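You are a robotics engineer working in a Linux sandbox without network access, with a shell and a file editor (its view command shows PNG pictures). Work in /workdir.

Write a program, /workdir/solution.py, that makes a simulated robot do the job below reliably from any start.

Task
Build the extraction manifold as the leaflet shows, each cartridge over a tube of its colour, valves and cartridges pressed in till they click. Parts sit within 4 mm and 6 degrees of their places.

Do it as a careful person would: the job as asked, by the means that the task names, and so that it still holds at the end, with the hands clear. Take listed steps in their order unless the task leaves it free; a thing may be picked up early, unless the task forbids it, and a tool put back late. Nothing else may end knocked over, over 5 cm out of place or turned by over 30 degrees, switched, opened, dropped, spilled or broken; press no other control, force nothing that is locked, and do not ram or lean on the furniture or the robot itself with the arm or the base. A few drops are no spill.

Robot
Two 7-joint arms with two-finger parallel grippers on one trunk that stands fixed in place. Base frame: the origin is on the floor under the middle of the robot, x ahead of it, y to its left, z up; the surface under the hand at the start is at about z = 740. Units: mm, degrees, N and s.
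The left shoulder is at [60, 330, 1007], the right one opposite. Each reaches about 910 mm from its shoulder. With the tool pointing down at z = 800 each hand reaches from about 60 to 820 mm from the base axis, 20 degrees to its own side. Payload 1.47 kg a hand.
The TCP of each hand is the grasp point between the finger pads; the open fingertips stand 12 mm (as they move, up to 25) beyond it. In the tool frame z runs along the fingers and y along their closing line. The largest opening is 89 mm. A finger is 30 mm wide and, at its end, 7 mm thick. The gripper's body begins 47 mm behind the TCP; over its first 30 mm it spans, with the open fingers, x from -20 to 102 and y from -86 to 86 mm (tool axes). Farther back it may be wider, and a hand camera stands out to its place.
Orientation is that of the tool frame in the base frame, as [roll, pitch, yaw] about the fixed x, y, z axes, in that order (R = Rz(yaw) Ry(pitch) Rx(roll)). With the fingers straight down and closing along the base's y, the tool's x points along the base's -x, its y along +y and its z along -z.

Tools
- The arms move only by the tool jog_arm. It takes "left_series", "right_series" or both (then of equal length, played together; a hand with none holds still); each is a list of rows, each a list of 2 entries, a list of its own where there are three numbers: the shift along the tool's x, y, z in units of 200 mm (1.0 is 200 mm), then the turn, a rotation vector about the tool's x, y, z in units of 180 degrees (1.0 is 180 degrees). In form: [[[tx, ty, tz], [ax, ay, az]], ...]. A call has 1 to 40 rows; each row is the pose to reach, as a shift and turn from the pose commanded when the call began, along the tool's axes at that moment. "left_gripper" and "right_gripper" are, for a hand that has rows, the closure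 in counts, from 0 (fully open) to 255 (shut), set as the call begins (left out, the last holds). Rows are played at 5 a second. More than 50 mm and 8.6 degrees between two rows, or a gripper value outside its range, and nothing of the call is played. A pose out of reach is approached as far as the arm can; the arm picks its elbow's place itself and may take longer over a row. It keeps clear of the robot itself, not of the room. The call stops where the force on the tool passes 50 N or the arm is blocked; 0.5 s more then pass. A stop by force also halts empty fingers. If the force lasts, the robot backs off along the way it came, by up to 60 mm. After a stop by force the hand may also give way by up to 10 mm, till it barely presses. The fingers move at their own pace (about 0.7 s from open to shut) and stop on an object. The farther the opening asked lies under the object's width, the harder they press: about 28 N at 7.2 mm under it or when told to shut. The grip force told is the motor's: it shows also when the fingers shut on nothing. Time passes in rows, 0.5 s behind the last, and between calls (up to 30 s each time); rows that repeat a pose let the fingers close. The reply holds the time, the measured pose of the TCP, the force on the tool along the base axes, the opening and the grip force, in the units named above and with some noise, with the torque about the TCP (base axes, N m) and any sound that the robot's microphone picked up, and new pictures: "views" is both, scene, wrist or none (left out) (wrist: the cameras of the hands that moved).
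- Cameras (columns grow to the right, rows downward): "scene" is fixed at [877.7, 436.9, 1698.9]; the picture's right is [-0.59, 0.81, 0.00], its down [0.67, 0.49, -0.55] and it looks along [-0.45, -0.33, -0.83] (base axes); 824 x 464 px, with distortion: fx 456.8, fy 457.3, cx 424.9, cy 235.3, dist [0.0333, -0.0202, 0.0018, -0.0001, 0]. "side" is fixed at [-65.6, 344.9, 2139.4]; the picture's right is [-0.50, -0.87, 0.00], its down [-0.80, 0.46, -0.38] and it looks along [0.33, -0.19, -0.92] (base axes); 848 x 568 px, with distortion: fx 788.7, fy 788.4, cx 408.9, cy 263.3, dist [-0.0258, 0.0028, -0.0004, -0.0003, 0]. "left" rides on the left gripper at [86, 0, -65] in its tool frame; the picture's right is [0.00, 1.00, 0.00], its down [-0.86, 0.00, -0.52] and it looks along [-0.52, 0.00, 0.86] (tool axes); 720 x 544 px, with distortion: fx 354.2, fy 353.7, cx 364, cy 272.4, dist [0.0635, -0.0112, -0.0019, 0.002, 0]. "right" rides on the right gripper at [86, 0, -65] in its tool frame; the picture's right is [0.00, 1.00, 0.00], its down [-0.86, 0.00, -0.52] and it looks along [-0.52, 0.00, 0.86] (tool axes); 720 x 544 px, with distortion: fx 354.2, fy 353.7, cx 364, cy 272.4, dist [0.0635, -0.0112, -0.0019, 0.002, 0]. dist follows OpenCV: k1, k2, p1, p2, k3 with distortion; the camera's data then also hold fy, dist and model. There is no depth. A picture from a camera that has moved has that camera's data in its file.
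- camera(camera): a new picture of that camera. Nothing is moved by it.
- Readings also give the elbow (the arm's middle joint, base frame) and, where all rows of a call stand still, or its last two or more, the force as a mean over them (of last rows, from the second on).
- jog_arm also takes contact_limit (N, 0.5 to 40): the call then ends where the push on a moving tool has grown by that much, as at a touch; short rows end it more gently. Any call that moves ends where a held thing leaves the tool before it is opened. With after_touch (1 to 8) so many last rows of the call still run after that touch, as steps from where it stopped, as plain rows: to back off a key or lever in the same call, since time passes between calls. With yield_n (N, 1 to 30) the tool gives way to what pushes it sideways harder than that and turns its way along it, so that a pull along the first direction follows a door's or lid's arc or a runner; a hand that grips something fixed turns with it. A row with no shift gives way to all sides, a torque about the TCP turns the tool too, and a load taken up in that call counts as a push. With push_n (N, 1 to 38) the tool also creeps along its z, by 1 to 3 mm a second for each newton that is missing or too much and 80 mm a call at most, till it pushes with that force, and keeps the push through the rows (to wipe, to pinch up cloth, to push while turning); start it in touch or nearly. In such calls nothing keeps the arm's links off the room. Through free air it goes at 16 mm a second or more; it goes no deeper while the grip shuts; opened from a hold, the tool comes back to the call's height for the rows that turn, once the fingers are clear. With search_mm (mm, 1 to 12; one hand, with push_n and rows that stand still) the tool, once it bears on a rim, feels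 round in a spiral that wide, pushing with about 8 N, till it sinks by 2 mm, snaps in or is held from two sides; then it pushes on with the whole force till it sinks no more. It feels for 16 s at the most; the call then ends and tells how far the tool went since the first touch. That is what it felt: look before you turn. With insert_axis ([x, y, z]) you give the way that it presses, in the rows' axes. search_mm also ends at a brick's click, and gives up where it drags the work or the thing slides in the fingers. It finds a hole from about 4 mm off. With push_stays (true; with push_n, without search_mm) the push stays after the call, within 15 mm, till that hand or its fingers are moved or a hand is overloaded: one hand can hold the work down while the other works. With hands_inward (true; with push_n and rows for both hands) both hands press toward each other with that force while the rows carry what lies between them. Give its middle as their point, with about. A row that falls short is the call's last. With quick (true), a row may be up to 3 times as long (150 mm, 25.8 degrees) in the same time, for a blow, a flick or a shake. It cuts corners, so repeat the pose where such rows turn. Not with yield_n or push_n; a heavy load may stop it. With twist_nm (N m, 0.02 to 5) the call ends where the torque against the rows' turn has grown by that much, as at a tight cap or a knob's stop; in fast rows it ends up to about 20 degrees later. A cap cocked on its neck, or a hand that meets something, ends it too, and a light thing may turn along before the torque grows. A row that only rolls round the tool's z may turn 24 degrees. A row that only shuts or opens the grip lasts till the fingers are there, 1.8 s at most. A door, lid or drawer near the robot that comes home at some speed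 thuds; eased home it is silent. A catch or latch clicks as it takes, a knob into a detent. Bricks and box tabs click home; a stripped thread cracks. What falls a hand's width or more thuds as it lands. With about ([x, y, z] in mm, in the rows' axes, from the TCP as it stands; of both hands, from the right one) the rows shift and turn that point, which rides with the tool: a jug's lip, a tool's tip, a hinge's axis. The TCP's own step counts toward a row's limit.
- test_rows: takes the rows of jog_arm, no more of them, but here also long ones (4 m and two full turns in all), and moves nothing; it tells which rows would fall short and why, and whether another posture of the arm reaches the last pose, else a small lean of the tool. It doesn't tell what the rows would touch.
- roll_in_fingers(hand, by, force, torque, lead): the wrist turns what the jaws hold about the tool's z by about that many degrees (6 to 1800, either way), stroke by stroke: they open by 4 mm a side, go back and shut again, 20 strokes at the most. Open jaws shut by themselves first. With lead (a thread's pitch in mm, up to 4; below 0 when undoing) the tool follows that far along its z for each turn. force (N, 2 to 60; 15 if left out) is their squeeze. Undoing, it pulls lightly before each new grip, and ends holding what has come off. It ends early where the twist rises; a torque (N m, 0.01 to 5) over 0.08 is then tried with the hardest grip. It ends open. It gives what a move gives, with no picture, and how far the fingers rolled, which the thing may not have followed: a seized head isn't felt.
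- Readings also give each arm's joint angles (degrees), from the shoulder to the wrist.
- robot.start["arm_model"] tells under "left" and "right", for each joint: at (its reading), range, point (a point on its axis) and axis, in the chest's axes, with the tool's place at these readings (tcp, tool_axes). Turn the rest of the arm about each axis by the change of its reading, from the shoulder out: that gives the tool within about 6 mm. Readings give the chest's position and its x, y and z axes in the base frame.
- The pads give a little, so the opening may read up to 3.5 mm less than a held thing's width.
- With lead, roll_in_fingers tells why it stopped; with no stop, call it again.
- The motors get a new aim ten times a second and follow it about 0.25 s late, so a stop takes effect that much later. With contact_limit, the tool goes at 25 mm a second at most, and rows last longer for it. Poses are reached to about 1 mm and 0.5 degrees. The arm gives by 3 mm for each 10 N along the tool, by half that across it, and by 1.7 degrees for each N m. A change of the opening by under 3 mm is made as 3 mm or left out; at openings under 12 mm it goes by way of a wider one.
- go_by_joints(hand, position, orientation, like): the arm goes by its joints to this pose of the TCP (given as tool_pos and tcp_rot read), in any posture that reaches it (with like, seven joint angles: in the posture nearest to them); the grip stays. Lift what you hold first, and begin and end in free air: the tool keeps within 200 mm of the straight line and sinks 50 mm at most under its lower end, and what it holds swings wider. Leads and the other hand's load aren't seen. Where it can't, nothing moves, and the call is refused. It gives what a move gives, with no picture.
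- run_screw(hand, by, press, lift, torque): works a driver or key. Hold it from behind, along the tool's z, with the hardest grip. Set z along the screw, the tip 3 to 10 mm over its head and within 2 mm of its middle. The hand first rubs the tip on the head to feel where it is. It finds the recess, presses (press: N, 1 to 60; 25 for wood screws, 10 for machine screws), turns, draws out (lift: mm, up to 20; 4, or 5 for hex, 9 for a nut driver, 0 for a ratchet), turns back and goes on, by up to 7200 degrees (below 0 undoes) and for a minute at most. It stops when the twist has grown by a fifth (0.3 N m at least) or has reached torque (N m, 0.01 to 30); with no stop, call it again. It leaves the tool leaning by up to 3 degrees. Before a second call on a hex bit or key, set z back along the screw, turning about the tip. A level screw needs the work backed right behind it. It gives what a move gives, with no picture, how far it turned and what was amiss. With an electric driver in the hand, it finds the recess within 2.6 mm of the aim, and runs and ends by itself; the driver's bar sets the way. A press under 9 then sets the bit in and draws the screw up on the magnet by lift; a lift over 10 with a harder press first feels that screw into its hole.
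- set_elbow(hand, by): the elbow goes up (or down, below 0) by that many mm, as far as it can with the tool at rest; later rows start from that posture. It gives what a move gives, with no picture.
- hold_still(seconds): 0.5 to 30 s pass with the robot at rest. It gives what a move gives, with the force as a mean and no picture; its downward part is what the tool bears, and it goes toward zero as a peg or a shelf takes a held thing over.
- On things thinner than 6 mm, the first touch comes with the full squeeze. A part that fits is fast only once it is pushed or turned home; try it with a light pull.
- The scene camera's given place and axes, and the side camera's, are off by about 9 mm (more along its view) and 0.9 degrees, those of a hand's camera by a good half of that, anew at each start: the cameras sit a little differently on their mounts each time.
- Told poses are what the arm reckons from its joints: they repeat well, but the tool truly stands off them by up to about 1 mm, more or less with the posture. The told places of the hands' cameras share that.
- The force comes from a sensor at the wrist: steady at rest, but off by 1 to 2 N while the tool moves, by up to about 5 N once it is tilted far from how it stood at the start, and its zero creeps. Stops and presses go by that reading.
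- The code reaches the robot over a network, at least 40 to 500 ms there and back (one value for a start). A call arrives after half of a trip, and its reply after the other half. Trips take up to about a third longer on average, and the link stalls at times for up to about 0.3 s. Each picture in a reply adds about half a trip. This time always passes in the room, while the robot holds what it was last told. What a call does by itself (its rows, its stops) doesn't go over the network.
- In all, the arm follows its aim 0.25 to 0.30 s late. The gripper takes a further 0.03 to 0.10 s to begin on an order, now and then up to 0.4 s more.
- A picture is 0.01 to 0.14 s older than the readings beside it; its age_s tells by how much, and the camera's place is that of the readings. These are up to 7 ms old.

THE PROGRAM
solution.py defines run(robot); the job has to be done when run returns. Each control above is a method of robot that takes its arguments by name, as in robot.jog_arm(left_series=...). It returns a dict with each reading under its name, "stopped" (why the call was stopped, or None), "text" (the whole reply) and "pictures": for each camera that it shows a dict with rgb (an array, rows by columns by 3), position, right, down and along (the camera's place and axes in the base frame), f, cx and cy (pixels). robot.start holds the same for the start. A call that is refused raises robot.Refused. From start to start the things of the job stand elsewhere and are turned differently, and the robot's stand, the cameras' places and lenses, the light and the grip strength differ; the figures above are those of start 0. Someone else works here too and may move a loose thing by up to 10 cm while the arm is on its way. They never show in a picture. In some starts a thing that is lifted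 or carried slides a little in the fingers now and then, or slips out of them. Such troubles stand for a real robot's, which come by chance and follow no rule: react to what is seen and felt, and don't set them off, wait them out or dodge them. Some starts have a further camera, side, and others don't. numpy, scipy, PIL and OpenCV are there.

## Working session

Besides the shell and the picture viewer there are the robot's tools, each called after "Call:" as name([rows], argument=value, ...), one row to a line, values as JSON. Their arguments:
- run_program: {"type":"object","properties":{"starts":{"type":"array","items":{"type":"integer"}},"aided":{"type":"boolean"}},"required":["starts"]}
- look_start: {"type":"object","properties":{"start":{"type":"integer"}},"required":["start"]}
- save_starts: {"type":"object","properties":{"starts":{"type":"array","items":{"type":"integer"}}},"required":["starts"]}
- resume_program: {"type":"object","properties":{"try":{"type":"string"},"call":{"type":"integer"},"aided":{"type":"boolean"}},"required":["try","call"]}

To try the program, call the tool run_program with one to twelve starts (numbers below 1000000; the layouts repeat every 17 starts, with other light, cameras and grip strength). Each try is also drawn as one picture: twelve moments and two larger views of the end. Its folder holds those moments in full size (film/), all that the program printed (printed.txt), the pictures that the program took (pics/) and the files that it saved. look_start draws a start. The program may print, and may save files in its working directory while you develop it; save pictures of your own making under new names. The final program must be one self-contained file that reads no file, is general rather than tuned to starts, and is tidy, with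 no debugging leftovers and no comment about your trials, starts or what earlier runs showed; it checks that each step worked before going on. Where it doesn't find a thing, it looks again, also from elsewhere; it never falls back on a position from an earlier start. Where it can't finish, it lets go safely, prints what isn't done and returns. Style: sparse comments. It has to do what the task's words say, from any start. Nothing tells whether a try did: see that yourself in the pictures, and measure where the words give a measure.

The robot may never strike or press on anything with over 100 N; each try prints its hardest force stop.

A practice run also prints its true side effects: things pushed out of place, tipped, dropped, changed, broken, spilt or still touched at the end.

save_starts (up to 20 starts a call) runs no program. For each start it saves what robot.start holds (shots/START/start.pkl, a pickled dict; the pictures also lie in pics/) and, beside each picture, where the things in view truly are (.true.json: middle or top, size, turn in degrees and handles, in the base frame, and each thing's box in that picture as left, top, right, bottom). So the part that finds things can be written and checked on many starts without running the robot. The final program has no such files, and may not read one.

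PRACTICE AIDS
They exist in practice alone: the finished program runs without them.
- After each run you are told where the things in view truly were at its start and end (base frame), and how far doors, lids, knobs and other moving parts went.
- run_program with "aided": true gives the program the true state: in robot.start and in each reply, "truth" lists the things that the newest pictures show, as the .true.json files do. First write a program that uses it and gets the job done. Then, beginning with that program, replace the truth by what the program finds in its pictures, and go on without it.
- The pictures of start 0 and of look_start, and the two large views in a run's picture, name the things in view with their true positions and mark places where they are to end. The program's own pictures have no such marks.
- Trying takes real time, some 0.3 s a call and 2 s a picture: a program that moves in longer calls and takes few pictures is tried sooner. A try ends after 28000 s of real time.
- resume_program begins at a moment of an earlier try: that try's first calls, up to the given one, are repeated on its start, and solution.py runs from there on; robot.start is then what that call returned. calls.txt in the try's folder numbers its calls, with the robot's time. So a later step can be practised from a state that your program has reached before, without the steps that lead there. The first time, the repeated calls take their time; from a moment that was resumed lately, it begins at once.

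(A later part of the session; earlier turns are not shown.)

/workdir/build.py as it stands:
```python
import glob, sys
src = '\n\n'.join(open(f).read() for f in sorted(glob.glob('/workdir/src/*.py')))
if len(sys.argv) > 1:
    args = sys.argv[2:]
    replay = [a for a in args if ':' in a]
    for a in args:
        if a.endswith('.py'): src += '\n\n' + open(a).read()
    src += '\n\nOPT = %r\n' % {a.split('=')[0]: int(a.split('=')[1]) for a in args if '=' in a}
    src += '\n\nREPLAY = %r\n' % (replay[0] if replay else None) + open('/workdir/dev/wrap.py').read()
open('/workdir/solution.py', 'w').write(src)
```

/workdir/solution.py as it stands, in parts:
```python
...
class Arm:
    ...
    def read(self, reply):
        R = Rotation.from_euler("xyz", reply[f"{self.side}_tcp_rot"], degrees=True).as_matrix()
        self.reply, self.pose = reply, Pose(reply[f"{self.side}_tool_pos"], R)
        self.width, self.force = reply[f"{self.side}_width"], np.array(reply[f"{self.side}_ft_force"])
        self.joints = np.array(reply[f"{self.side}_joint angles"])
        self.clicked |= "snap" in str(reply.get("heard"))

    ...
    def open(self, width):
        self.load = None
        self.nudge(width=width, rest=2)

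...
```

```bash
cd /workdir && cat src/f_bench.py; sed -n 1,300p src/g_job.py
```

```text
# ---------------------------------------------------------------- the bench and the grasps

FOOT = {RACK: 11.0, LID: 88.0}
TOP = {TUBE: 100.0, VALVE: 152.5, CARTRIDGE: 218.5}


class Step(collections.namedtuple("Step", "shape colour x y")):
    def __str__(self):
        return str(Thing(self.shape, None, self.colour))

    def place(self):
        """Where the part belongs, in the tank's frame."""
        if self.shape in PLATES:
            return Pose(FOOT[self.shape] * Z)
        return Pose((self.x, self.y, TOP[self.shape]), downward(90))


PORTS = [(colour, x, y) for y in (24.0, -24.0) for colour, x in COLUMNS.items()]
STAGES = [[Step(RACK, GREY, 0, 0)], [Step(TUBE, *port) for port in PORTS], [Step(LID, GREY, 0, 0)],
          [Step(VALVE, GREEN, x, y) for _, x, y in PORTS], [Step(CARTRIDGE, *port) for port in PORTS]]


class Bench:
    """What is known of the things. `parts` holds what has been added to the tank, by step."""

    def __init__(self):
        self.standing, self.loose, self.parts = [], [], {}
        self.tank = self.front = None
        self.failed = []

    def manifold(self):
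        return [self.tank, *self.parts.values()] if self.tank else []

    def scene(self):
        return self.standing + self.manifold()

    def boxes(self, but=None):
        return solids(thing for thing in self.scene() + self.loose if thing is not but)

    def get(self, shape):
        return next((thing for thing in self.scene() if thing.shape is shape), None)

    def has(self, shape):
        return any(step.shape is shape for step in self.parts)

    def remove(self, thing):
        for group in (self.standing, self.loose):
            group[:] = [other for other in group if other is not thing]

    def update(self, thing, views, least=0.0):
        """Corrects the place of a standing thing, or by it that of the manifold; returns how far it has moved."""
        whole = thing in self.manifold()
        others = [other for other in self.scene()
                  if other is not thing and not (whole and other.shape in (*TANKS, RACK, TUBE))]
        found = find_again(thing, views, others)
        if found is None:
            raise Setback(f"the {thing} is not to be seen")
        change = found.pose @ thing.pose.inverse()
        moved = length(change(thing.points()) - thing.points()).max()
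        if moved > least:
            for part in self.manifold() if whole else [thing]:
                part.pose = change @ part.pose
        return moved

    def update_manifold(self, views):
        """The lid can be measured well from any view; the clear tank only from several."""
        if self.has(LID):
            return self.update(self.get(LID), views)
        return self.update(self.tank, views, 5.0 * (len(views) < 2))

    def wanted(self):
        return (VALVE, CARTRIDGE) if self.has(LID) else (VALVE, CARTRIDGE, TUBE)

    def update_loose(self, views, near, radius):
        found = find_rods(self.wanted(), views, self.scene(), near, radius)
        self.loose = [old for old in self.loose if not any(overlap(old, new) for new in found)] + found
        return found

    def spots(self):
        return plan((self.front + 190, 110), (190, 480), 20, TABLE).reshape(-1, 3)

    def free_spots(self, near, room):
        """Bare places on the bench, the nearest first."""
        spots = self.spots()
        gaps = np.minimum(*(clearance(spots + height * Z, self.boxes()) for height in (5, 100)))
        spots, gaps = spots[gaps > room], gaps[gaps > room]
        return spots[np.argsort(length(spots - near) - 4 * np.minimum(gaps, room + 30))]

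    def failures(self, pose):
        """How often a grasp like this one has failed."""
        return sum(alike(pose, other, 4) for other in self.failed)


class Grasp:
    def __init__(self, arm, pose, opening, final):
        self.arm, self.pose, self.opening, self.final = arm, pose, round(opening), final

    def room(self, boxes, shift=0 * Z):
        return clearance(self.pose(gripper_skin(self.opening)) + shift, boxes, 10).min()

    def reachable(self):
        return self.arm.reaches(self.pose, self.pose + 146 * Z, self.arm.above(self.pose, self.opening))


def pinch(arm, rod, yaw, lean, aside, gap, final=False):
    """A grasp of a lying rod; `yaw` counts from its axis and `aside` from its middle."""
    yaw += heading(rod.pose.R[:, 2])
    R, ahead = downward(yaw, lean), turn(Z, yaw)[:, 0]
    middle = rod.middle + aside * ahead
    offsets = rod.points() - middle
    extent = offsets[np.abs(offsets @ ahead) < 20] @ R[:, 1]
    tip = middle + R[:, 1] * (extent.max() + extent.min()) / 2 + ahead * np.clip(0.6 * lean, -12, 12)
    tip[2] = TABLE + 1.2 + 15 * abs(R[2, 0])
    shut = min(np.ptp(extent), rod.shape.length)
    return Grasp(arm, Pose(tip - fingertip(shut) * R[:, 2], R), np.ptp(extent) + 2 * gap, final)


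def handover_pinch(arm, rod, gap):
    return pinch(arm, rod, 180, 0, rod.shape.length / 2 - rod.shape.across, gap, final=True)


def pinches(arm, rod):
    """All sorts of grasps of a lying rod, each with its cost."""
    for quarter, skew, lean, aside, gap in itertools.product(
            range(4), range(-40, 41, 8), (0, -15, 15, -30, 30), (0, -5, 5, -10, 10), (5, 2.5)):
        lengthwise = quarter % 2
        sway = rod.shape.length / 2 * abs(np.sin(np.radians(skew)))
        if not lengthwise or (abs(skew) < 30 and sway + abs(aside) < 13):
            cost = (0.15 * abs(skew)) ** 2 + 0.3 * abs(lean) + (0.4 + 0.3 * lengthwise) * abs(aside) + 3 * lengthwise + 5 - gap
            yield cost, (arm, rod, 90 * quarter + skew, lean, aside, gap)


def grasp_lying(rod, arms, bench):
    """The grasp for the handover if there is room for it, else the best grasp to fetch the rod out."""
    boxes = [box for box in bench.boxes(but=rod) if box.distance(rod.pose.p) < 330]
    for arm, (gap, room) in itertools.product(arms, ((8, 5), (5, 2))):
        grasp = handover_pinch(arm, rod, gap)
        if arm.side == "right" and grasp.room(boxes) > room and bench.failures(grasp.pose) < 2 and grasp.reachable():
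            return grasp
    best, least, beyond = None, np.inf, set()
    options = [(cost + 12 * (arm.side == "left"), terms) for arm in arms for cost, terms in pinches(arm, rod)]
    for cost, terms in sorted(options, key=lambda option: option[0]):
        if cost > least:
            break
        grasp = pinch(*terms)
        if grasp.opening > 88 or terms[:4] in beyond:
            continue
        room = grasp.room(boxes)
        cost += 8 * max(0.0, 3 - room) + 15 * bench.failures(grasp.pose)
        if room > -1 and cost < least:
            if grasp.reachable():
                best, least = grasp, cost
            else:
                beyond.add(terms[:4])
    return best


def top_grasps(arm, rod, grips):
    """Grasps of an upright rod, the least leaning first. Only a tube can be put in by a hand that leans."""
    left, half, opening = arm.side == "left", rod.shape.depth / 2, 2 * rod.shape.radius + 14
    if left and rod.shape is VALVE:
        yield from (Grasp(arm, rod.pose @ grip, opening, True) for grip in grips)
    for slant, yaw in itertools.product((0, 15, 28, 40), (0, 20, -20, 45, -45, 90, -90)):
        R = downward(heading(arm.chain.shoulder - rod.pose.p) + yaw, -slant)
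        final = left and (rod.shape is TUBE or (rod.shape is CARTRIDGE and not slant))
        yield Grasp(arm, Pose(rod.pose(half * Z) + (half - fingertip(16)) * R[:, 2], R), opening, final)


def grasp_upright(rod, arms, bench, grips):
    boxes = bench.boxes(but=rod)
    return next((grasp for arm in arms for grasp in top_grasps(arm, rod, grips)
                 if grasp.room(boxes) > 2 and bench.failures(grasp.pose) < 2 and grasp.reachable()), None)
# ---------------------------------------------------------------- the job

OVERVIEW = {"left": ((300, 450, 0, 20), (300, 150, 0, 20), (600, 150, 180, 0), (600, 450, 180, 0)),
            "right": ((300, -300, 0, 20), (330, -20, 0, 20), (600, -20, 180, 0), (600, -300, 180, 0))}
# Calibration views: distance, yaw and pitch.
OVER_STAND = (240, 180, 0), (240, 90, 0), (260, 0, 40), (260, -90, 40), (240, -90, 5)
OVER_LID = *((150, yaw, LENS_TILT) for yaw in (180, 120, 60, 0, -60, -120)), (230, 180, 0), (230, 90, LENS_TILT), (230, -90, LENS_TILT)
ALL_ROUND = 0, 45, -45, 90, -90, 135, -135, 180
OFFER = Pose((0, 0, 200), frame(Y - Z, -Y - Z))


def spiral(pitch, rings):
    return np.vstack([0 * Z] + [k * pitch * spokes(6 * k, k / 2) for k in range(1, rings + 1)])


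def lean(rod):
    return np.degrees(np.arccos(min(1.0, -rod.pose.R[2, 2])))


def fault(found, rod, clicked):
    if found.support < 0.25:
        return "missing"
    if lean(found) > 3.5 and rod.shape is not TUBE:
        return "leaning"
    if found.tip[2] > rod.tip[2] + 3.5 or not clicked:
        return "not home"
    if rod.shape.tap and abs(wrap(found.pose.yaw - rod.pose.yaw)) > 3.5:
        return "turned"
    return None


def offer_axes(hand):
    return frame(hand.R[:, 0], -hand.R[:, 2])


def offer_views(hand, top):
    return [Pose(top, offer_axes(hand)) @ Pose(-55 * Z, turn(Z, roll)) for roll in (-35, 35)]


class Job:
    def __init__(self, robot):
        self.robot, self.bench = robot, Bench()
        self.left, self.right = self.arms = [Arm(robot, side, self.bench) for side in ("left", "right")]
        self.left.other, self.right.other = self.right, self.left
        self.surveys, self.faults, self.unclicked = 0, {}, set()

    # looking

    def overview(self):
        shift, views = spiral(30, 1)[self.surveys % 7], []
        self.surveys += 1
        for arm in self.arms:
            arm.other.park()
            for x, y, yaw, pitch in OVERVIEW[arm.side]:
                R = downward(yaw, pitch - LENS_TILT)
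                pose = Pose(shift + (x, y, 1160) - R @ LENS.p, R)
                arm.travel(arm.above(pose))
                views.append(arm.look())
            if not arm.mount.any():
                stand = find_by_dots(LOW_STAND, views[-4:])
                if stand is None:
                    raise Setback("the valve stand is not to be seen")
                close = self.circle(arm, stand, OVER_STAND)
                if not calibrate(views[-4:] + close, stand):
                    raise Setback(f"the {arm.side} camera could not be calibrated")
                views += close
        return views

    def circle(self, arm, thing, stations):
        """Pictures of a thing's top from all round."""
        views = []
        for distance, yaw, pitch in stations:
            R = downward(arm.sign * yaw, pitch - LENS_TILT)
            pose = Pose(thing.pose(thing.shape.top * Z) - R @ LENS(distance * Z), R)
            if clearance(pose(arm.skin()), arm.obstacles(), 30).min() > 20 and arm.reaches(pose):
                arm.travel(pose)
                views.append(arm.look())
        return views

    def sight_lid(self):
        """Calibrates the left camera again, where its aim matters most."""
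        lid = self.bench.get(LID)
        views = self.circle(self.left, lid, OVER_LID)
        calibrate(views, lid.at(standing(*lid.pose.p[:2], lid.pose.yaw, TABLE + FOOT[LID])))
        self.bench.update_manifold(views)

    def survey(self):
        """Finds all things afresh."""
        bench, views = self.bench, self.overview()
        high = [view for view in views if view.pose.p[2] > 1100]
        if bench.tank:
            bench.update_manifold(high)
        taken = [thing.shape.name for thing in bench.manifold()]
        standing = []
        for shape in (LOW_STAND, HIGH_STAND, HIGH_STAND, LID, RACK, TANK, LEAFLET):
            if shape.name not in taken:
                area = ((760, 200), (140, 330)) if shape is LEAFLET else ()
                others = standing + bench.manifold()
                thing = find_standing(shape, high, others, *area)
                if not thing and shape in PLATES:
                    thing = find_fallen(shape, high, others)
                elif not thing:
                    thing = next((old for old in bench.standing if old.shape is shape
                                  and all(length(old.pose.p - new.pose.p) > 50 for new in standing)), None)
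                if not thing:
                    raise Setback(f"the {shape.name} is not to be seen")
                standing.append(thing)
        bench.tank = bench.tank or standing.pop(-2)
        bench.standing, bench.front = standing, bench.front or standing[0].pose.p[0] - 40
        bench.loose = find_rods(bench.wanted(), views, bench.scene())

    def inspect(self, thing, distance=300):
        """Looks closely at a standing thing, following it if it was moved."""
        for _ in range(3):
            top = thing.pose(span(*thing.shape.half, (thing.shape.top - 1, thing.shape.top)).skin(60))
            if self.bench.update(thing, self.left.views_of(top, distance)) < 15:
                return
        raise Setback(f"the {thing} is not where it was")

    def inspect_rod(self, rod, arm):
        """Looks closely at a loose rod and around it; returns the rod as it is found now."""
        bench = self.bench
        shown = rod.points()[rod.shape.points[:, 2] < (28 if rod.upright else 99)]
        views = arm.views_of(shown, 230, 40 if rod.upright else 10, screens(bench.scene()))
        for stand in bench.standing:
            if stand.shape in (LOW_STAND, HIGH_STAND) and clearance(rod.pose.p[None], stand.boxes())[0] < 60:
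                with contextlib.suppress(Setback):
                    bench.update(stand, views)
        bench.remove(rod)
        found = bench.update_loose(views, rod.mark, 125)
        return next((new for new in found if (new.shape, new.colour) == (rod.shape, rod.colour)
                     and length(new.mark - rod.mark) < 12), None)

    def aim(self, place):
        """Looks at the manifold from over the load's place, given in the tank's frame; returns the picture."""
        arm, bench = self.left, self.bench
        for _ in range(3):
            arm.travel(arm.above(arm.carrying(bench.tank.pose @ place)))
            view = arm.look()
            if bench.update_manifold([view.without(screens([arm.held()]))]) < 10:
                return view
        raise Setback("the tank is not where it was")

    # taking and putting

    def pick(self, grasp, thing, widths):
        arm, bench = grasp.arm, self.bench
        arm.other.park()
        hover = arm.above(grasp.pose, grasp.opening)
        bench.failed.append(grasp.pose)
        arm.travel(hover)
        arm.jog(grasp.pose + min(hover.p[2] - grasp.pose.p[2], 110) * Z, width=grasp.opening, rest=2)
        boxes = bench.boxes(but=thing)
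        shifts = sorted(spiral(1.2, 2), key=lambda shift: 0.2 * length(shift) - grasp.room(boxes, shift))
        for shift in (0 * Z, *shifts[:2]):
            if (arm.descend(grasp.pose + shift, (25, 5), (0, 2.5), limit=5) or 0) < 3.5:
                break
            arm.nudge(8 * Z)
        else:
            raise Setback(f"something is in the way of the {thing}")
        if arm.reply["stopped"]:
            arm.nudge(0.8 * Z)
        arm.grip(thing, widths)
        arm.grasp = grasp
        bench.failed.pop()
        bench.remove(thing)
        if thing.shape not in PLATES and not thing.upright:
            self.draw_out(arm)
        arm.rise()

    def draw_out(self, arm):
        """Takes the load from under any overhang before it is lifted."""
        points = np.vstack([arm.pose(arm.skin()) + height * Z for height in (3, 20, 40)])
        boxes = [box for box in self.bench.boxes() if box.distance(arm.pose.p) < 150]
        shift = max(spiral(2, 5), key=lambda shift: clearance(points + shift, boxes, 2.0).min() - 0.1 * length(shift))
        if shift.any():
            arm.nudge(shift + 3 * Z, step=2)

    def lower(self, arm, place, rim):
        """Lowers the load to its place through an opening `rim` above it, trying round about where it catches."""
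        for offset in spiral(1.3, 2):
            if arm.load.shape in PLATES:
                arm.holds(measure_plate(arm.held(), arm.look(), arm.pose.R))
            legs = (rim + 19, 5), (rim + 11, 4), (rim + 3, 2), (rim - 4, 0.6), (6, 3), (-9, 1.5)
            rim = arm.descend(arm.carrying(place) + offset, *legs)
            if rim is None:
                break
            if rim < 12:
                return
            arm.nudge(18 * Z)
        raise Setback(f"the {arm.load} does not go in")

    def let_go(self, arm, spread=9):
        thing = arm.held()
        arm.open(min(arm.width + spread, 89))
        arm.rise()
        return thing

    def handy(self, place, load, yaws):
        """The place turned by one of the yaws, so that the left hand reaches it and has room there."""
        arm, boxes = self.left, solids(self.bench.manifold())
        options = [Pose(place.p, turn(Z, yaw) @ place.R) for yaw in yaws]
        grasps = [Grasp(arm, self.bench.tank.pose @ option @ load.inverse(), 24, True) for option in options]
        costs = [arm.awkwardness(grasp.pose) - 400 * min(grasp.room(boxes), 3) for grasp in grasps]
        for k in np.argsort(costs):
            if arm.reaches(grasps[k].pose, grasps[k].pose + 125 * Z):
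                return options[k]
        raise Setback("the tank is out of reach")

    def set_down(self, grasp):
        arm = grasp.arm
        arm.travel(arm.above(grasp.pose))
        arm.jog(grasp.pose + 30 * Z)
        arm.feel(grasp.pose - 10 * Z, step=2)
        self.let_go(arm)

    def lay_down(self, arm):
        """Sets the load down as it was taken, on a bare place where it can be taken in the right way."""
        bench, grasp, plate = self.bench, arm.grasp, arm.load.shape in PLATES
        was, taker = arm.load.at(grasp.pose @ arm.load.pose), arm if plate else self.right
        middle, boxes = was.points().mean(0) * (1, 1, 0) + TABLE * Z, bench.boxes()
        for room, reach in ((9, 660), (3, 700)):
            spots = bench.free_spots(middle, room + (106 if plate else 2.5 * room + 15))
            distances = length((spots - taker.chain.shoulder)[:, :2])
            for spot, yaw in itertools.product(spots[(distances > 300) & (distances < reach)], ALL_ROUND):
                change = Pose(spot, turn(Z, yaw)) @ Pose(-middle)
                thing, down = was.at(change @ was.pose), Grasp(arm, change @ grasp.pose, grasp.opening, False)
                up = down if plate else handover_pinch(taker, thing, 8)
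                if (clearance(thing.points(), boxes, 10).min() > room and min(down.room(boxes), up.room(boxes)) > room
                        and down.reachable() and up.reachable()):
                    self.set_down(down)
                    return thing
        bench.failed += [grasp.pose] * 2
        self.set_down(grasp)
        return was

    def tip_down(self, arm):
        """Lays down a rod that hangs along the fingers, by setting its tip on a bare place with the hand aslant."""
        bench, rod = self.bench, arm.load
        boxes = bench.boxes()
        for spot, yaw in itertools.product(bench.free_spots((bench.front + 100, -100, TABLE), 55), ALL_ROUND):
            yaw += heading(arm.chain.shoulder - spot)
            R = downward(yaw, -35)
            tip = spot - 0.5 * rod.shape.length * turn(Z, yaw)[:, 0]
            down = Grasp(arm, Pose(tip - R @ rod.tip, R), 40, False)
            if down.room(boxes) > 9 and down.reachable():
                self.set_down(down)
                return rod.at(Pose(2 * spot - tip + rod.shape.rest[0] * Z, lying(rod.shape, yaw + 180)))
        raise Setback(f"there is no room for the {rod}")

    def stand_up(self, arm):
        """Stands a tube in the free hole that is nearest to the left arm."""
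        bench = self.bench
        holes = [(hole, stand) for stand in bench.standing if stand.shape is HIGH_STAND
                 for hole in stand.places() if all(length((rod.pose.p - hole)[:2]) > 25 for rod in bench.loose)]
        for hole, stand in sorted(holes, key=lambda pair: length(pair[0] - self.left.chain.shoulder)):
            top = lowest_top(TUBE, hole)
            hand = downward(heading(arm.chain.shoulder - hole))
            place = Pose(top, frame(-Z, hand @ arm.load.pose.R[:, 0]))
            goal = arm.carrying(place)
            if arm.reaches(goal, arm.above(goal)):
                arm.travel(arm.above(goal))
                before = stand.pose
                with contextlib.suppress(Setback):
                    bench.update(stand, [arm.look()])
                self.lower(arm, stand.pose @ before.inverse() @ place, hole[2] - top[2] + TUBE.length)
                return self.let_go(arm)
        raise Setback(f"there is no free hole for the {arm.load}")

    def put_away(self, arm):
        if arm.load.shape in PLATES:
            self.bench.standing.append(self.lay_down(arm))
        elif arm.load.pose.R[2, 2] < 0.65:
            self.bench.loose.append(self.lay_down(arm))
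        else:
            self.bench.loose.append((self.stand_up if arm.load.shape is TUBE else self.tip_down)(arm))

    # rack and lid

    def put_plate(self, step):
        arm, bench, shape = self.left, self.bench, step.shape
        thing = bench.get(shape)
        self.inspect(bench.tank)
        self.inspect(thing)
        poses = [thing.pose @ Pose((0, 0, shape.top + 4 + fingertip(14)), downward(yaw)) for yaw in (90, -90)]
        grasps = [Grasp(arm, pose, 44, True) for pose in sorted(poses, key=arm.awkwardness)]
        grasp = next((grasp for grasp in grasps if grasp.reachable()), None)
        if grasp is None:
            raise Setback(f"the {thing} is out of reach")
        self.pick(grasp, thing, (9, 17))
        place = bench.tank.pose @ self.handy(step.place(), arm.load.pose, (0, 180))
        arm.travel(arm.above(arm.carrying(place)))
        self.lower(arm, place, TANK.top - FOOT[shape])
        bench.parts[step] = Thing(shape, bench.tank.pose @ step.place())
        bench.tank.shape = FILLED_TANK
        self.let_go(arm, 30)

    # rods

    def choose(self, step):
```

```bash
cd /workdir && sed -n 300,620p src/g_job.py; cat dev/wrap.py dev/hooks.py
```

```text
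    def choose(self, step):
        rods = [rod for rod in self.bench.loose if (rod.shape, rod.colour) == (step.shape, step.colour)]
        if step.shape is TUBE:
            return sorted(rods, key=lambda rod: length(rod.pose.p - self.left.chain.shoulder) - 1000 * rod.upright)
        return sorted(rods, key=lambda rod: -clearance(rod.points(), self.bench.boxes(but=rod), 60).min())

    def grips(self, step):
        """The left hand's poses, in the frame of the step's rod, from which it can put that rod in."""
        seat, middle = self.bench.tank.pose @ step.place(), (step.shape.depth - fingertip(14)) * Z
        if not step.shape.tap:
            return [Pose(middle)]
        # The fingers keep off the lid's knob, and the wrist off the end of its travel.
        middle -= 3 * np.sign(step.y) * (step.x == 0) * X
        grips = [Pose(middle, turn(Z, roll)) for roll in (0, 10, -10, 20, -20, 30, -30)]
        return [grip for grip in grips if all(
            self.left.reaches(hand, hand + 125 * Z) for hand in (seat @ grip @ Pose(R=turn(Z, slack)) for slack in (-6, 6)))]

    def grasp_for(self, rod, arms, grips):
        return grasp_upright(rod, arms, self.bench, grips) if rod.upright else grasp_lying(rod, arms, self.bench)

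    def fetch(self, step):
        """Ends with the left hand holding the step's rod from above."""
        grips = self.grips(step)
        for _ in range(6):
            grasps = ((rod, self.grasp_for(rod, self.arms, grips)) for rod in self.choose(step))
            rod, grasp = next(((rod, grasp) for rod, grasp in grasps if grasp), (None, None))
            if rod is None:
                raise Setback(f"no {step} is to be had")
            rod = self.inspect_rod(rod, grasp.arm)
            grasp = rod and (self.grasp_for(rod, [grasp.arm], grips) or self.grasp_for(rod, self.arms, grips))
            if not grasp:
                continue
            self.pick(grasp, rod, (8, 90))
            if grasp.final:
                return self.hand_over(grips) if grasp.arm is self.right else None
            self.put_away(grasp.arm)
        raise Setback(f"no {step} could be taken")

    def offer(self):
        """The right hand's pose for the handover: over bare bench, against which the rod shows well."""
        left, right = self.arms
        top = OFFER(right.load.pose.p)
        sights = [top - eye for eye in (view(LENS.p) for view in offer_views(OFFER, top))] + [-Z]
        behind = np.array([top + sight * (z - top[2]) / sight[2] for sight in sights for z in (5, 45, 120)])
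        spots = self.bench.spots()
        spots = spots[spots[:, 0] > self.bench.front + 20]
        gaps = clearance(spots[:, None] + behind, self.bench.boxes(), 45).min(1)
        for spot in spots[np.argsort(length(spots[:, :2] - (400, -60)) - 12 * gaps)]:
            hand, views = OFFER + spot, offer_views(OFFER, top + spot)
            if (all(arm.reaches(pose) and arm.above(pose).p[2] == pose.p[2]
                    for arm, pose in ((right, hand), (left, views[0]), (left, views[1])))):
                return hand
        raise Setback("there is no room for the handover")

    def hand_over(self, grips):
        left, right = self.arms
        right.travel(self.offer())
        rod, axes, views = right.held(), offer_axes(right.pose), []
        for pose in offer_views(right.pose, rod.pose.p):
            left.travel(pose)
            views.append(left.look())
        rod = measure_offered(rod, views, right.boxes(), axes)
        if rod.support < 0.4:
            raise Setback(f"the right hand does not hold the {rod} as it should")
        right.holds(rod)
        rod = rod if rod.shape.tap else rod.at(Pose(rod.pose.p, frame(rod.pose.R[:, 2], axes[:, 0])))
        grip = next((pose for pose in (rod.pose @ grip for grip in grips) if left.reaches(pose @ Pose(-45 * Z), pose)), None)
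        if grip is None:
            raise Setback(f"the left hand cannot reach the {rod}")
        left.travel(grip @ Pose(-45 * Z))
        left.jog(grip @ Pose(-22 * Z), width=36, rest=3)
        if left.feel(grip) > 4:
            raise Setback(f"the left hand cannot get at the {rod}")
        left.grip(rod, (8, 23))
        right.open(right.width + 24)
        right.nudge(-70 * right.pose.R[:, 2])
        left.nudge(-40 * left.pose.R[:, 2])
        right.park()

    def gauge(self, place):
        """Finds how the left hand holds its rod, from a touch of its tip on the bench and a picture."""
        arm, bench = self.left, self.bench
        for spot in bench.free_spots(bench.tank.pose.p, 60):
            goal = arm.carrying(Pose(spot + arm.load.shape.length * Z, bench.tank.pose.R @ place.R))
            if clearance(goal(arm.skin()), bench.boxes(), 30).min() > 25 and arm.reaches(goal, arm.above(goal)):
                break
        else:
            raise Setback("there is no bare place on the bench")
        arm.travel(arm.above(goal))
        arm.jog(goal + 25 * Z)
        arm.feel(goal - 25 * Z, 3, step=2)
        rod = arm.held()
        arm.holds(rod.at(rod.pose + (TABLE - rod.tip[2]) * Z))
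        arm.nudge(25 * Z)
        view = arm.look()
        rod = measure_held(arm.held(), view, arm.pose.R)
        arm.holds(rod)
        if rod.support < 0.35 or (rod.shape.tap and arm.load.pose.R[0, 0] < 0.5):
            raise Setback(f"the left hand does not hold the {rod} as it should")

    def bear(self, goal, push, zero):
        """One step toward pressing down with that force, with the hand kept over its goal."""
        arm = self.left
        force = arm.force - zero
        more = np.clip(push - force[2], -18, 8)
        outward = unit((arm.pose.p - arm.chain.shoulder) * (1, 1, 0))
        aside = (goal.p - arm.pose.p + GIVE_ACROSS * force) * (1, 1, 0) - GIVE_OUTWARD * more * outward
        arm.nudge(aside - GIVE_ALONG * more * Z, 0.7 * rotvec(goal.R @ arm.pose.R.T), rest=1)
        return (arm.force - zero)[2]

    def press(self, goal, entering=False):
        """Presses down until it clicks or nothing gives. A tip that is to enter a hole has to give early; tells whether it did."""
        arm = self.left
        arm.jog(goal + 12 * Z, rest=1)
        zero, arm.clicked = arm.force, False
        arm.feel(goal, 3, step=1)
        touch = arm.pose.p[2]
        for _ in range(14):
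            push = self.bear(goal, 46, zero)
            missed = entering and push > 11 and arm.pose.p[2] > touch - 0.6
            if arm.clicked or missed or push > 43 or arm.pose.p[2] < goal.p[2] - 5:
                break
        for _ in range(4):
            if self.bear(goal, 1, zero) < 6:
                break
        return arm.clicked or not missed

    def press_top(self, top):
        """Presses a rod home with the ends of the shut fingers; tells whether it clicked."""
        arm = self.left
        goal = self.over(top) + fingertip(0) * Z
        arm.travel(arm.above(goal, 0))
        arm.nudge(width=0, rest=4)
        self.press(goal)
        arm.rise()
        return arm.clicked

    def over(self, top):
        """The left hand's pose at the top of a rod on the lid, with the closing line along the lid."""
        place = self.handy(Pose(self.bench.tank.pose.local(top), downward(90)), Pose(), (0, 180))
        return self.bench.tank.pose @ place

    def put_tube(self, step):
        arm, bench = self.left, self.bench
        place = self.handy(step.place(), arm.load.pose, range(0, 360, 30))
        view, rack = self.aim(place), bench.get(RACK)
        rack.pose = fit_standing(rack, [view], bench.tank.boxes()[:4] + arm.held().boxes(), reaches=(4, 3, 2, 1.5, 1)).pose
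        seat = rack.pose @ (place - FOOT[RACK] * Z)
        self.lower(arm, seat, RACK.top - 4)
        bench.parts[step] = Thing(TUBE, seat, step.colour)
        self.let_go(arm, 7)

    def port(self, step):
        return self.handy(step.place(), self.left.load.pose, (0,) if step.shape.tap else (0, 180))

    def line_up(self, step):
        """Brings the gauged rod over its seat, and gauges it again if it has slid on the way."""
        arm = self.left
        for _ in range(6):
            place = self.port(step)
            view = self.aim(place)
            if measure_slide(arm.held(), view, arm.pose.R) < 1.2:
                return self.bench.tank.pose @ place
            self.gauge(place)
        raise Setback(f"the {step} keeps sliding in the fingers")

    def plug_in(self, step):
        arm, bench = self.left, self.bench
        self.gauge(self.port(step))
        for offset in spiral(2.2, 2):
            seat = self.line_up(step)
            if self.press(arm.carrying(seat) + offset, entering=True):
                break
            arm.nudge(10 * Z)
        else:
            raise Setback(f"the {step} does not go in")
        bench.parts[step] = Thing(step.shape, seat, step.colour)
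        if not arm.clicked:
            self.unclicked.add(step)
        self.let_go(arm, 7)

    # checking

    def check(self, steps):
        """Looks at the rods of these steps and notes their faults; returns them as they are found."""
        bench, found = self.bench, {}
        marks = np.array([bench.parts[step].mark for step in steps])
        if steps[0].shape.tap:
            views = self.left.views_of(marks, 170, 30, count=4, facing=bench.tank.pose.R[:, 1])
        else:
            views = self.left.views_of(marks, 210, 40, count=3)
        bench.update_manifold(views)
        for step in steps:
            rod = bench.parts[step]
            others = [other for other in bench.parts.values() if other is not rod and other.shape is not RACK]
            found[step] = measure_seated(rod, views, screens(others))
            self.faults[step] = fault(found[step], rod, step not in self.unclicked)
        return found

    def audit(self, steps):
        """Mends what is amiss with the rods of these steps, or takes a step back if its rod lies elsewhere."""
        bench, found = self.bench, self.check(steps)
        for _ in range(3):
            flawed = [step for step in steps if self.faults[step] not in (None, "missing") and step.shape is not TUBE]
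            if not flawed:
                break
            for step in flawed:
                rod = bench.parts[step]
                if self.faults[step] != "not home":
                    self.straighten(step, found[step])
                elif self.press_top(np.r_[found[step].pose.p[:2], rod.pose.p[2]]):
                    self.unclicked.discard(step)
            found = self.check(steps)
        missing = [step for step in steps if self.faults[step] == "missing"]
        if missing:
            self.survey()
        for step in filter(self.choose, missing):
            del bench.parts[step]

    def straighten(self, step, found):
        arm, seat = self.left, self.bench.parts[step].pose
        if not step.shape.tap:
            seat = self.over(seat.p)
            found = found.at(Pose(found.pose.p, frame(found.pose.R[:, 2], seat.R[:, 0])))
        grip = next((found.pose @ grip for grip in self.grips(step) if arm.reaches(seat @ grip, found.pose @ grip)), None)
        if grip is None:
            return
        arm.travel(arm.above(grip, 30))
        arm.jog(grip @ Pose(-20 * Z), width=30, rest=4)
        if arm.feel(grip) < 4:
            arm.grip(found, (8, 23))
            goal = arm.carrying(seat + (found.pose.p[2] - seat.p[2]) * Z)
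            for _ in range(2):
                arm.jog(goal, step=2)
        arm.open(30)
        arm.rise()

    # the whole

    def recover(self):
        """Draws the hands back and sets down what they hold."""
        left, right = self.arms
        for arm in self.arms:
            if not arm.load:
                arm.open(min(max(arm.width, 24) + 6, 89))
        if left.load and right.load:
            right.open(right.width + 24)
        if length(left.pose.p - right.pose.p) < 130:
            for arm in self.arms[::1 if right.load else -1]:
                arm.nudge(-60 * arm.pose.R[:, 2])
        for arm in self.arms:
            arm.rise()
        for arm in self.arms:
            if arm.load:
                arm.other.park()
                self.put_away(arm)

    def persist(self, action, *arguments):
        """Carries an action out, looking at everything afresh after each setback."""
        for tries in range(6):
            try:
                if tries:
                    self.recover()
                if tries or not self.bench.tank:
                    self.survey()
                action(*arguments)
                return True
            except (Setback, self.robot.Refused) as setback:
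                print("Setback:", setback)
        return False

    def put(self, step):
        if step in self.bench.parts:
            return
        if step.shape in PLATES:
            self.put_plate(step)
            return
        self.fetch(step)
        held = self.left.load.pose
        if not step.shape.tap:
            held.R = frame(held.R[:, 2], X)
        (self.put_tube if step.shape is TUBE else self.plug_in)(step)

    def build(self):
        for stage in STAGES:
            for _ in range(3):
                if not all(self.persist(self.put, step) for step in stage):
                    return
                if stage[0].shape is LID:
                    self.persist(self.sight_lid)
                elif len(stage) > 1:
                    self.persist(self.audit, stage)
                if all(step in self.bench.parts for step in stage):
                    break
            else:
                return

    def clear(self):
        for arm in self.arms:
            if arm.load:
                self.put_away(arm)
            arm.park()

    def report(self):
        for step in itertools.chain(*STAGES):
            flaw = self.faults.get(step) if step in self.bench.parts else "not put in"
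            if flaw:
                print(f"Not done: the {step} is {flaw}")


def run(robot):
    job = Job(robot)
    job.build()
    job.persist(job.clear)
    job.report()
OPT = globals().get('OPT', {})
import pickle, time as _time, traceback, sys as _sys, os as _os
np.set_printoptions(precision=1, suppress=True, linewidth=220)
LOG = open('log.txt', 'w', buffering=1); CALLS = [0]; TRUTH = {}
def log(*a): print('  #', *a, file=LOG)
def pack(reply):
    r = dict(reply)
    r['pictures'] = {k: {**p, 'rgb': cv2.imencode('.png', p['rgb'][..., ::-1], [cv2.IMWRITE_PNG_COMPRESSION, 1])[1]} for k, p in (reply.get('pictures') or {}).items() if k in ('left', 'right', 'scene')}
    return r
def unpack(r):
    return {**r, 'pictures': {k: {**p, 'rgb': cv2.imdecode(p['rgb'], 1)[..., ::-1].copy()} for k, p in r['pictures'].items()}}
def records(path):
    import glob
    out = []
    for name in sorted(glob.glob(path[:-4] + '*.pkl')):
        with open(name, 'rb') as f:
            while True:
                try: out.append(pickle.load(f))
                except EOFError: break
    return out
class EndOfTape(BaseException): pass
class Recorder:
    def __init__(s, robot, tape=None, out='rec.pkl'):
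        s.robot, s.tape, s.out = robot, tape or [], open(out, 'wb')
        s.Refused = robot.Refused if robot else type('Refused', (Exception,), {})
        first = s.tape.pop(0) if s.tape else ('start', {}, pack(robot.start))
        pickle.dump(first, s.out); s.start = unpack(first[2])
    def __getattr__(s, name):
        def call(**kw):
            CALLS[0] += 1
            if s.tape:
                n, _, r = s.tape.pop(0)
                if n != name: log('TAPE MISMATCH', n, name); raise EndOfTape
            elif s.robot is None: raise EndOfTape
            else:
                try: r = pack(getattr(s.robot, name)(**kw))
                except s.Refused as e: r = str(e)
            if s.out.tell() > 25e6: s.out.close(); s.out = open('rec%05d.pkl' % CALLS[0], 'wb')
            pickle.dump((name, kw, r), s.out); s.out.flush()
            f = _sys._getframe(1); stack = []
            while f:
                if f.f_code.co_name not in ('nudge', 'play', 'command', 'run', 'persist', 'build', 'put', '<module>', 'plain_run', 'logged', '<genexpr>', '<listcomp>') and 'self' in f.f_locals: stack.append(f.f_code.co_name)
                f = f.f_back
            side = kw.get('hand') or ('left' if 'left_series' in kw else 'right')
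            if isinstance(r, str):
                print(CALLS[0], '>'.join(stack[::-1]), 'REFUSED', r[:200], file=LOG); raise s.Refused(r)
            extra = [l[:70] for l in r['text'].split('\n') if not l.startswith(('left', 'right', 'chest', 'time', 'picture', 'truth')) and 'changed by as much' not in l and l.strip()]
            print(CALLS[0], '>'.join(stack[::-1][-4:]), side[0], np.array(r[side + '_tool_pos']), 'F', np.array(r[side + '_ft_force']), 'w', r[side + '_width'],
                  'PIC' if r['pictures'] else '', 'touch' if 'changed by as much' in r['text'] else '', *extra, file=LOG)
            if r.get('truth'): TRUTH['now'] = r['truth']
            return unpack(r)
        return call
_print = print
def print(*a, **k):
    _print(*a, **k)
    if 'file' not in k:
        _print('>>>', *a, file=LOG); SETBACKS[0] += 1
        if SETBACKS[0] >= OPT.get('stop', 99): raise RuntimeError('dev stop')
SETBACKS = [0]
if _os.path.exists('/workdir/dev/hooks.py'): exec(open('/workdir/dev/hooks.py').read())
STATE = {}
SHAPES = {s.name: s for s in (LEAFLET, LOW_STAND, HIGH_STAND, LID, RACK, TANK, VALVE, CARTRIDGE, TUBE)}
def save_state(job):
    b = job.bench; pk = lambda t: (t.shape.name, t.pose.p, t.pose.R, t.colour)
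    out = {k: [pk(t) for t in getattr(b, k)] for k in ('standing', 'loose')}
    out['built'] = [pk(t) for t in b.manifold()]
    out.update(front=b.front, mounts=[a.mount for a in job.arms], surveys=job.surveys, calls=CALLS[0])
    pickle.dump(out, open(f'state{CALLS[0]}.pkl', 'wb')); log('state', CALLS[0])
def load_state(job, st):
    un = lambda k: [Thing(SHAPES[n], Pose(p, R), c) for n, p, R, c in st[k]]
    b = job.bench; b.standing, b.loose = un('standing'), un('loose'); b.tank, *rest = un('built')
    for t in rest:
        b.parts[min((s for s in itertools.chain(*STAGES) if s.shape is t.shape), key=lambda s: length(b.tank.pose(s.place().p) - t.pose.p))] = t
    if rest: b.tank.shape = FILLED_TANK
    b.front, job.surveys = st['front'], st['surveys']
    for a, m in zip(job.arms, st['mounts']): a.mount[:] = m
if 'Job' in globals():
    _init, _persist = Job.__init__, Job.persist
    def _new_init(self, robot):
        _init(self, robot)
        if STATE: load_state(self, STATE)
    def _new_persist(job, action, *args):
        arg = args[0] if args else None
        if isinstance(arg, Step) and arg in job.bench.parts: return True
        if STATE and isinstance(arg, list) and CALLS[0] == STATE['calls'] and (not OPT.get('audit') or len(job.bench.parts) != {TUBE: 7, VALVE: 14, CARTRIDGE: 20}[arg[0].shape]): return True
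        if STATE and not args and CALLS[0] == STATE['calls'] and action.__name__ == 'sight_lid' and len(job.bench.parts) > 8: return True
        if job.bench.tank: save_state(job)
        if isinstance(arg, Step) and len(job.bench.parts) >= OPT.get('upto', 99): raise RuntimeError('dev upto')
        return _persist(job, action, *args)
    Job.__init__, Job.persist = _new_init, _new_persist
plain_run = run
def run(robot):
    tape = None
    if REPLAY and REPLAY.count(':') == 1:
        path, n = REPLAY.split(':'); tape = records(f'/workdir/runs/{path}/rec.pkl')[:int(n) + 1]
    elif REPLAY:
        path, _, n = REPLAY.split(':'); STATE.update(pickle.load(open(f'/workdir/runs/{path}/state{n}.pkl', 'rb'))); CALLS[0] = int(n)
        pickle.dump(STATE, open('state_first.pkl', 'wb'))
    t0 = _time.time()
    try: plain_run(Recorder(robot, tape))
    except Exception: _print(traceback.format_exc()[-300:]); traceback.print_exc(file=LOG)
    _print('calls', CALLS[0], 'real %.0f cpu %.0f' % (_time.time() - t0, _time.process_time()))
def near_truth(name, p):
    ts = [t for t in TRUTH.get('now', []) if name in t['name']]
    return min(ts, key=lambda t: length(np.array(t['centre']) - p)) if ts else None
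def describe(t):
    if t is None: return 'None'
    if isinstance(t.shape, Rod):
        c = t.pose((3.5, 0, 17.5) if t.shape is VALVE else (0, 0, t.shape.length / 2)); s = f'{t} {c} ax {t.pose.R[:, 2].round(2).tolist()} x {t.pose.R[:, 0].round(2).tolist()}'
    else:
        c = t.pose((0, -15, 56.5) if t.shape in TANKS else (0, 0, {RACK: 48, LID: 29.5}.get(t.shape, 0))); s = f'{t} {c} yaw {t.pose.yaw:.1f}'
    tr = near_truth(t.shape.name, c)
    if tr and length(np.array(tr['centre']) - c) < 25: s += f" TRUE err {c - tr['centre']} yaw {tr['yaw']} tilt {tr['tilt']}"
    return s + f' sup {t.support:.2f}/{t.seen}'
def trace(owner, name, show):
    f = getattr(owner, name) if owner else globals()[name]
    def logged(*a, **k):
        r = f(*a, **k)
        try: log(name, show(r, *a))
        except Exception as e: log(name, 'hook failed', repr(e))
        return r
    setattr(owner, name, logged) if owner else globals().__setitem__(name, logged)
trace(None, 'calibrate', lambda r, v, t: f'{r} {v[0].mount.round(2).tolist()}')
trace(None, 'find_again', lambda r, t, *a: describe(r) + (f' moved {r.pose.p - t.pose.p}' if r else ''))
trace(None, 'measure_offered', lambda r, t, v, b, axes: describe(r) + f' shift {(r.pose.p - t.pose.p) @ axes} roll {heading(r.pose.R[:, 0] @ axes):.0f} tilt {np.degrees(r.pose.R[:, 2] @ axes)[:2]}')
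trace(None, 'measure_held', lambda r, t, v, axes: describe(r) + f' tipshift {(r.pose(r.shape.length * Z) - t.pose(r.shape.length * Z)) @ axes} roll {heading(r.pose.R[:, 0] @ axes):.1f} tilt {np.degrees(r.pose.R[:, 2] @ axes)[:2]}')
trace(Job, 'inspect_rod', lambda r, *a: describe(r))
trace(Job, 'survey', lambda r, s, *a: ' '.join(f'{t}{t.pose.p[:2].round().astype(int).tolist()}{t.support:.2f}' for t in s.bench.standing + s.bench.loose))
trace(Job, 'grasp_for', lambda g, s, rod, *a: g and f'{rod} {g.arm.side} final {g.final} open {g.opening} yaw {wrap(heading(-g.pose.R[:, 0]) - heading(rod.pose.R[:, 2])):.0f} lean {np.degrees(np.arccos(-g.pose.R[2, 2].clip(-1, 1))):.0f} room {g.room(s.bench.boxes(but=rod)):.1f}')
trace(None, 'measure_slide', lambda r, t, v, axes: f'{r:.2f} ' + describe(t).split('] ')[-1])
trace(None, 'measure_seated', lambda r, t, *a: f'{r} dz {r.tip[2] - t.tip[2]:.1f} lean {lean(r):.1f} roll {wrap(r.pose.yaw - t.pose.yaw):.1f} yaw {wrap(r.pose.yaw + 90):.1f} ' + describe(r).split('TRUE')[-1])
trace(Job, 'press', lambda r, s, goal, *a: f'height {s.left.pose.p[2] - goal.p[2]:.1f} in {r} click {s.left.clicked} goal {goal.p}')
trace(Job, 'put', lambda r, s, step: '=' * 20 + describe(s.bench.parts[step]))
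```

```bash
cd /workdir && python3 build.py dev stop=10 && python3 -c "import ast;ast.parse(open('solution.py').read())" && rm -rf tmp/src_031 && cp -r src tmp/src_031 && ls runs | tail -15 && df -h /workdir | tail -1 && du -sh runs
```

```text
029_start4
029_start5
029_start6
030_start2
030_start34
030_start35
030_start37
030_start38
030_start39
030_start41
030_start42
030_start43
030_start44
030_start45
030_start6
/dev/vda        252G  2.4G   79G   3% /
529M	runs
```

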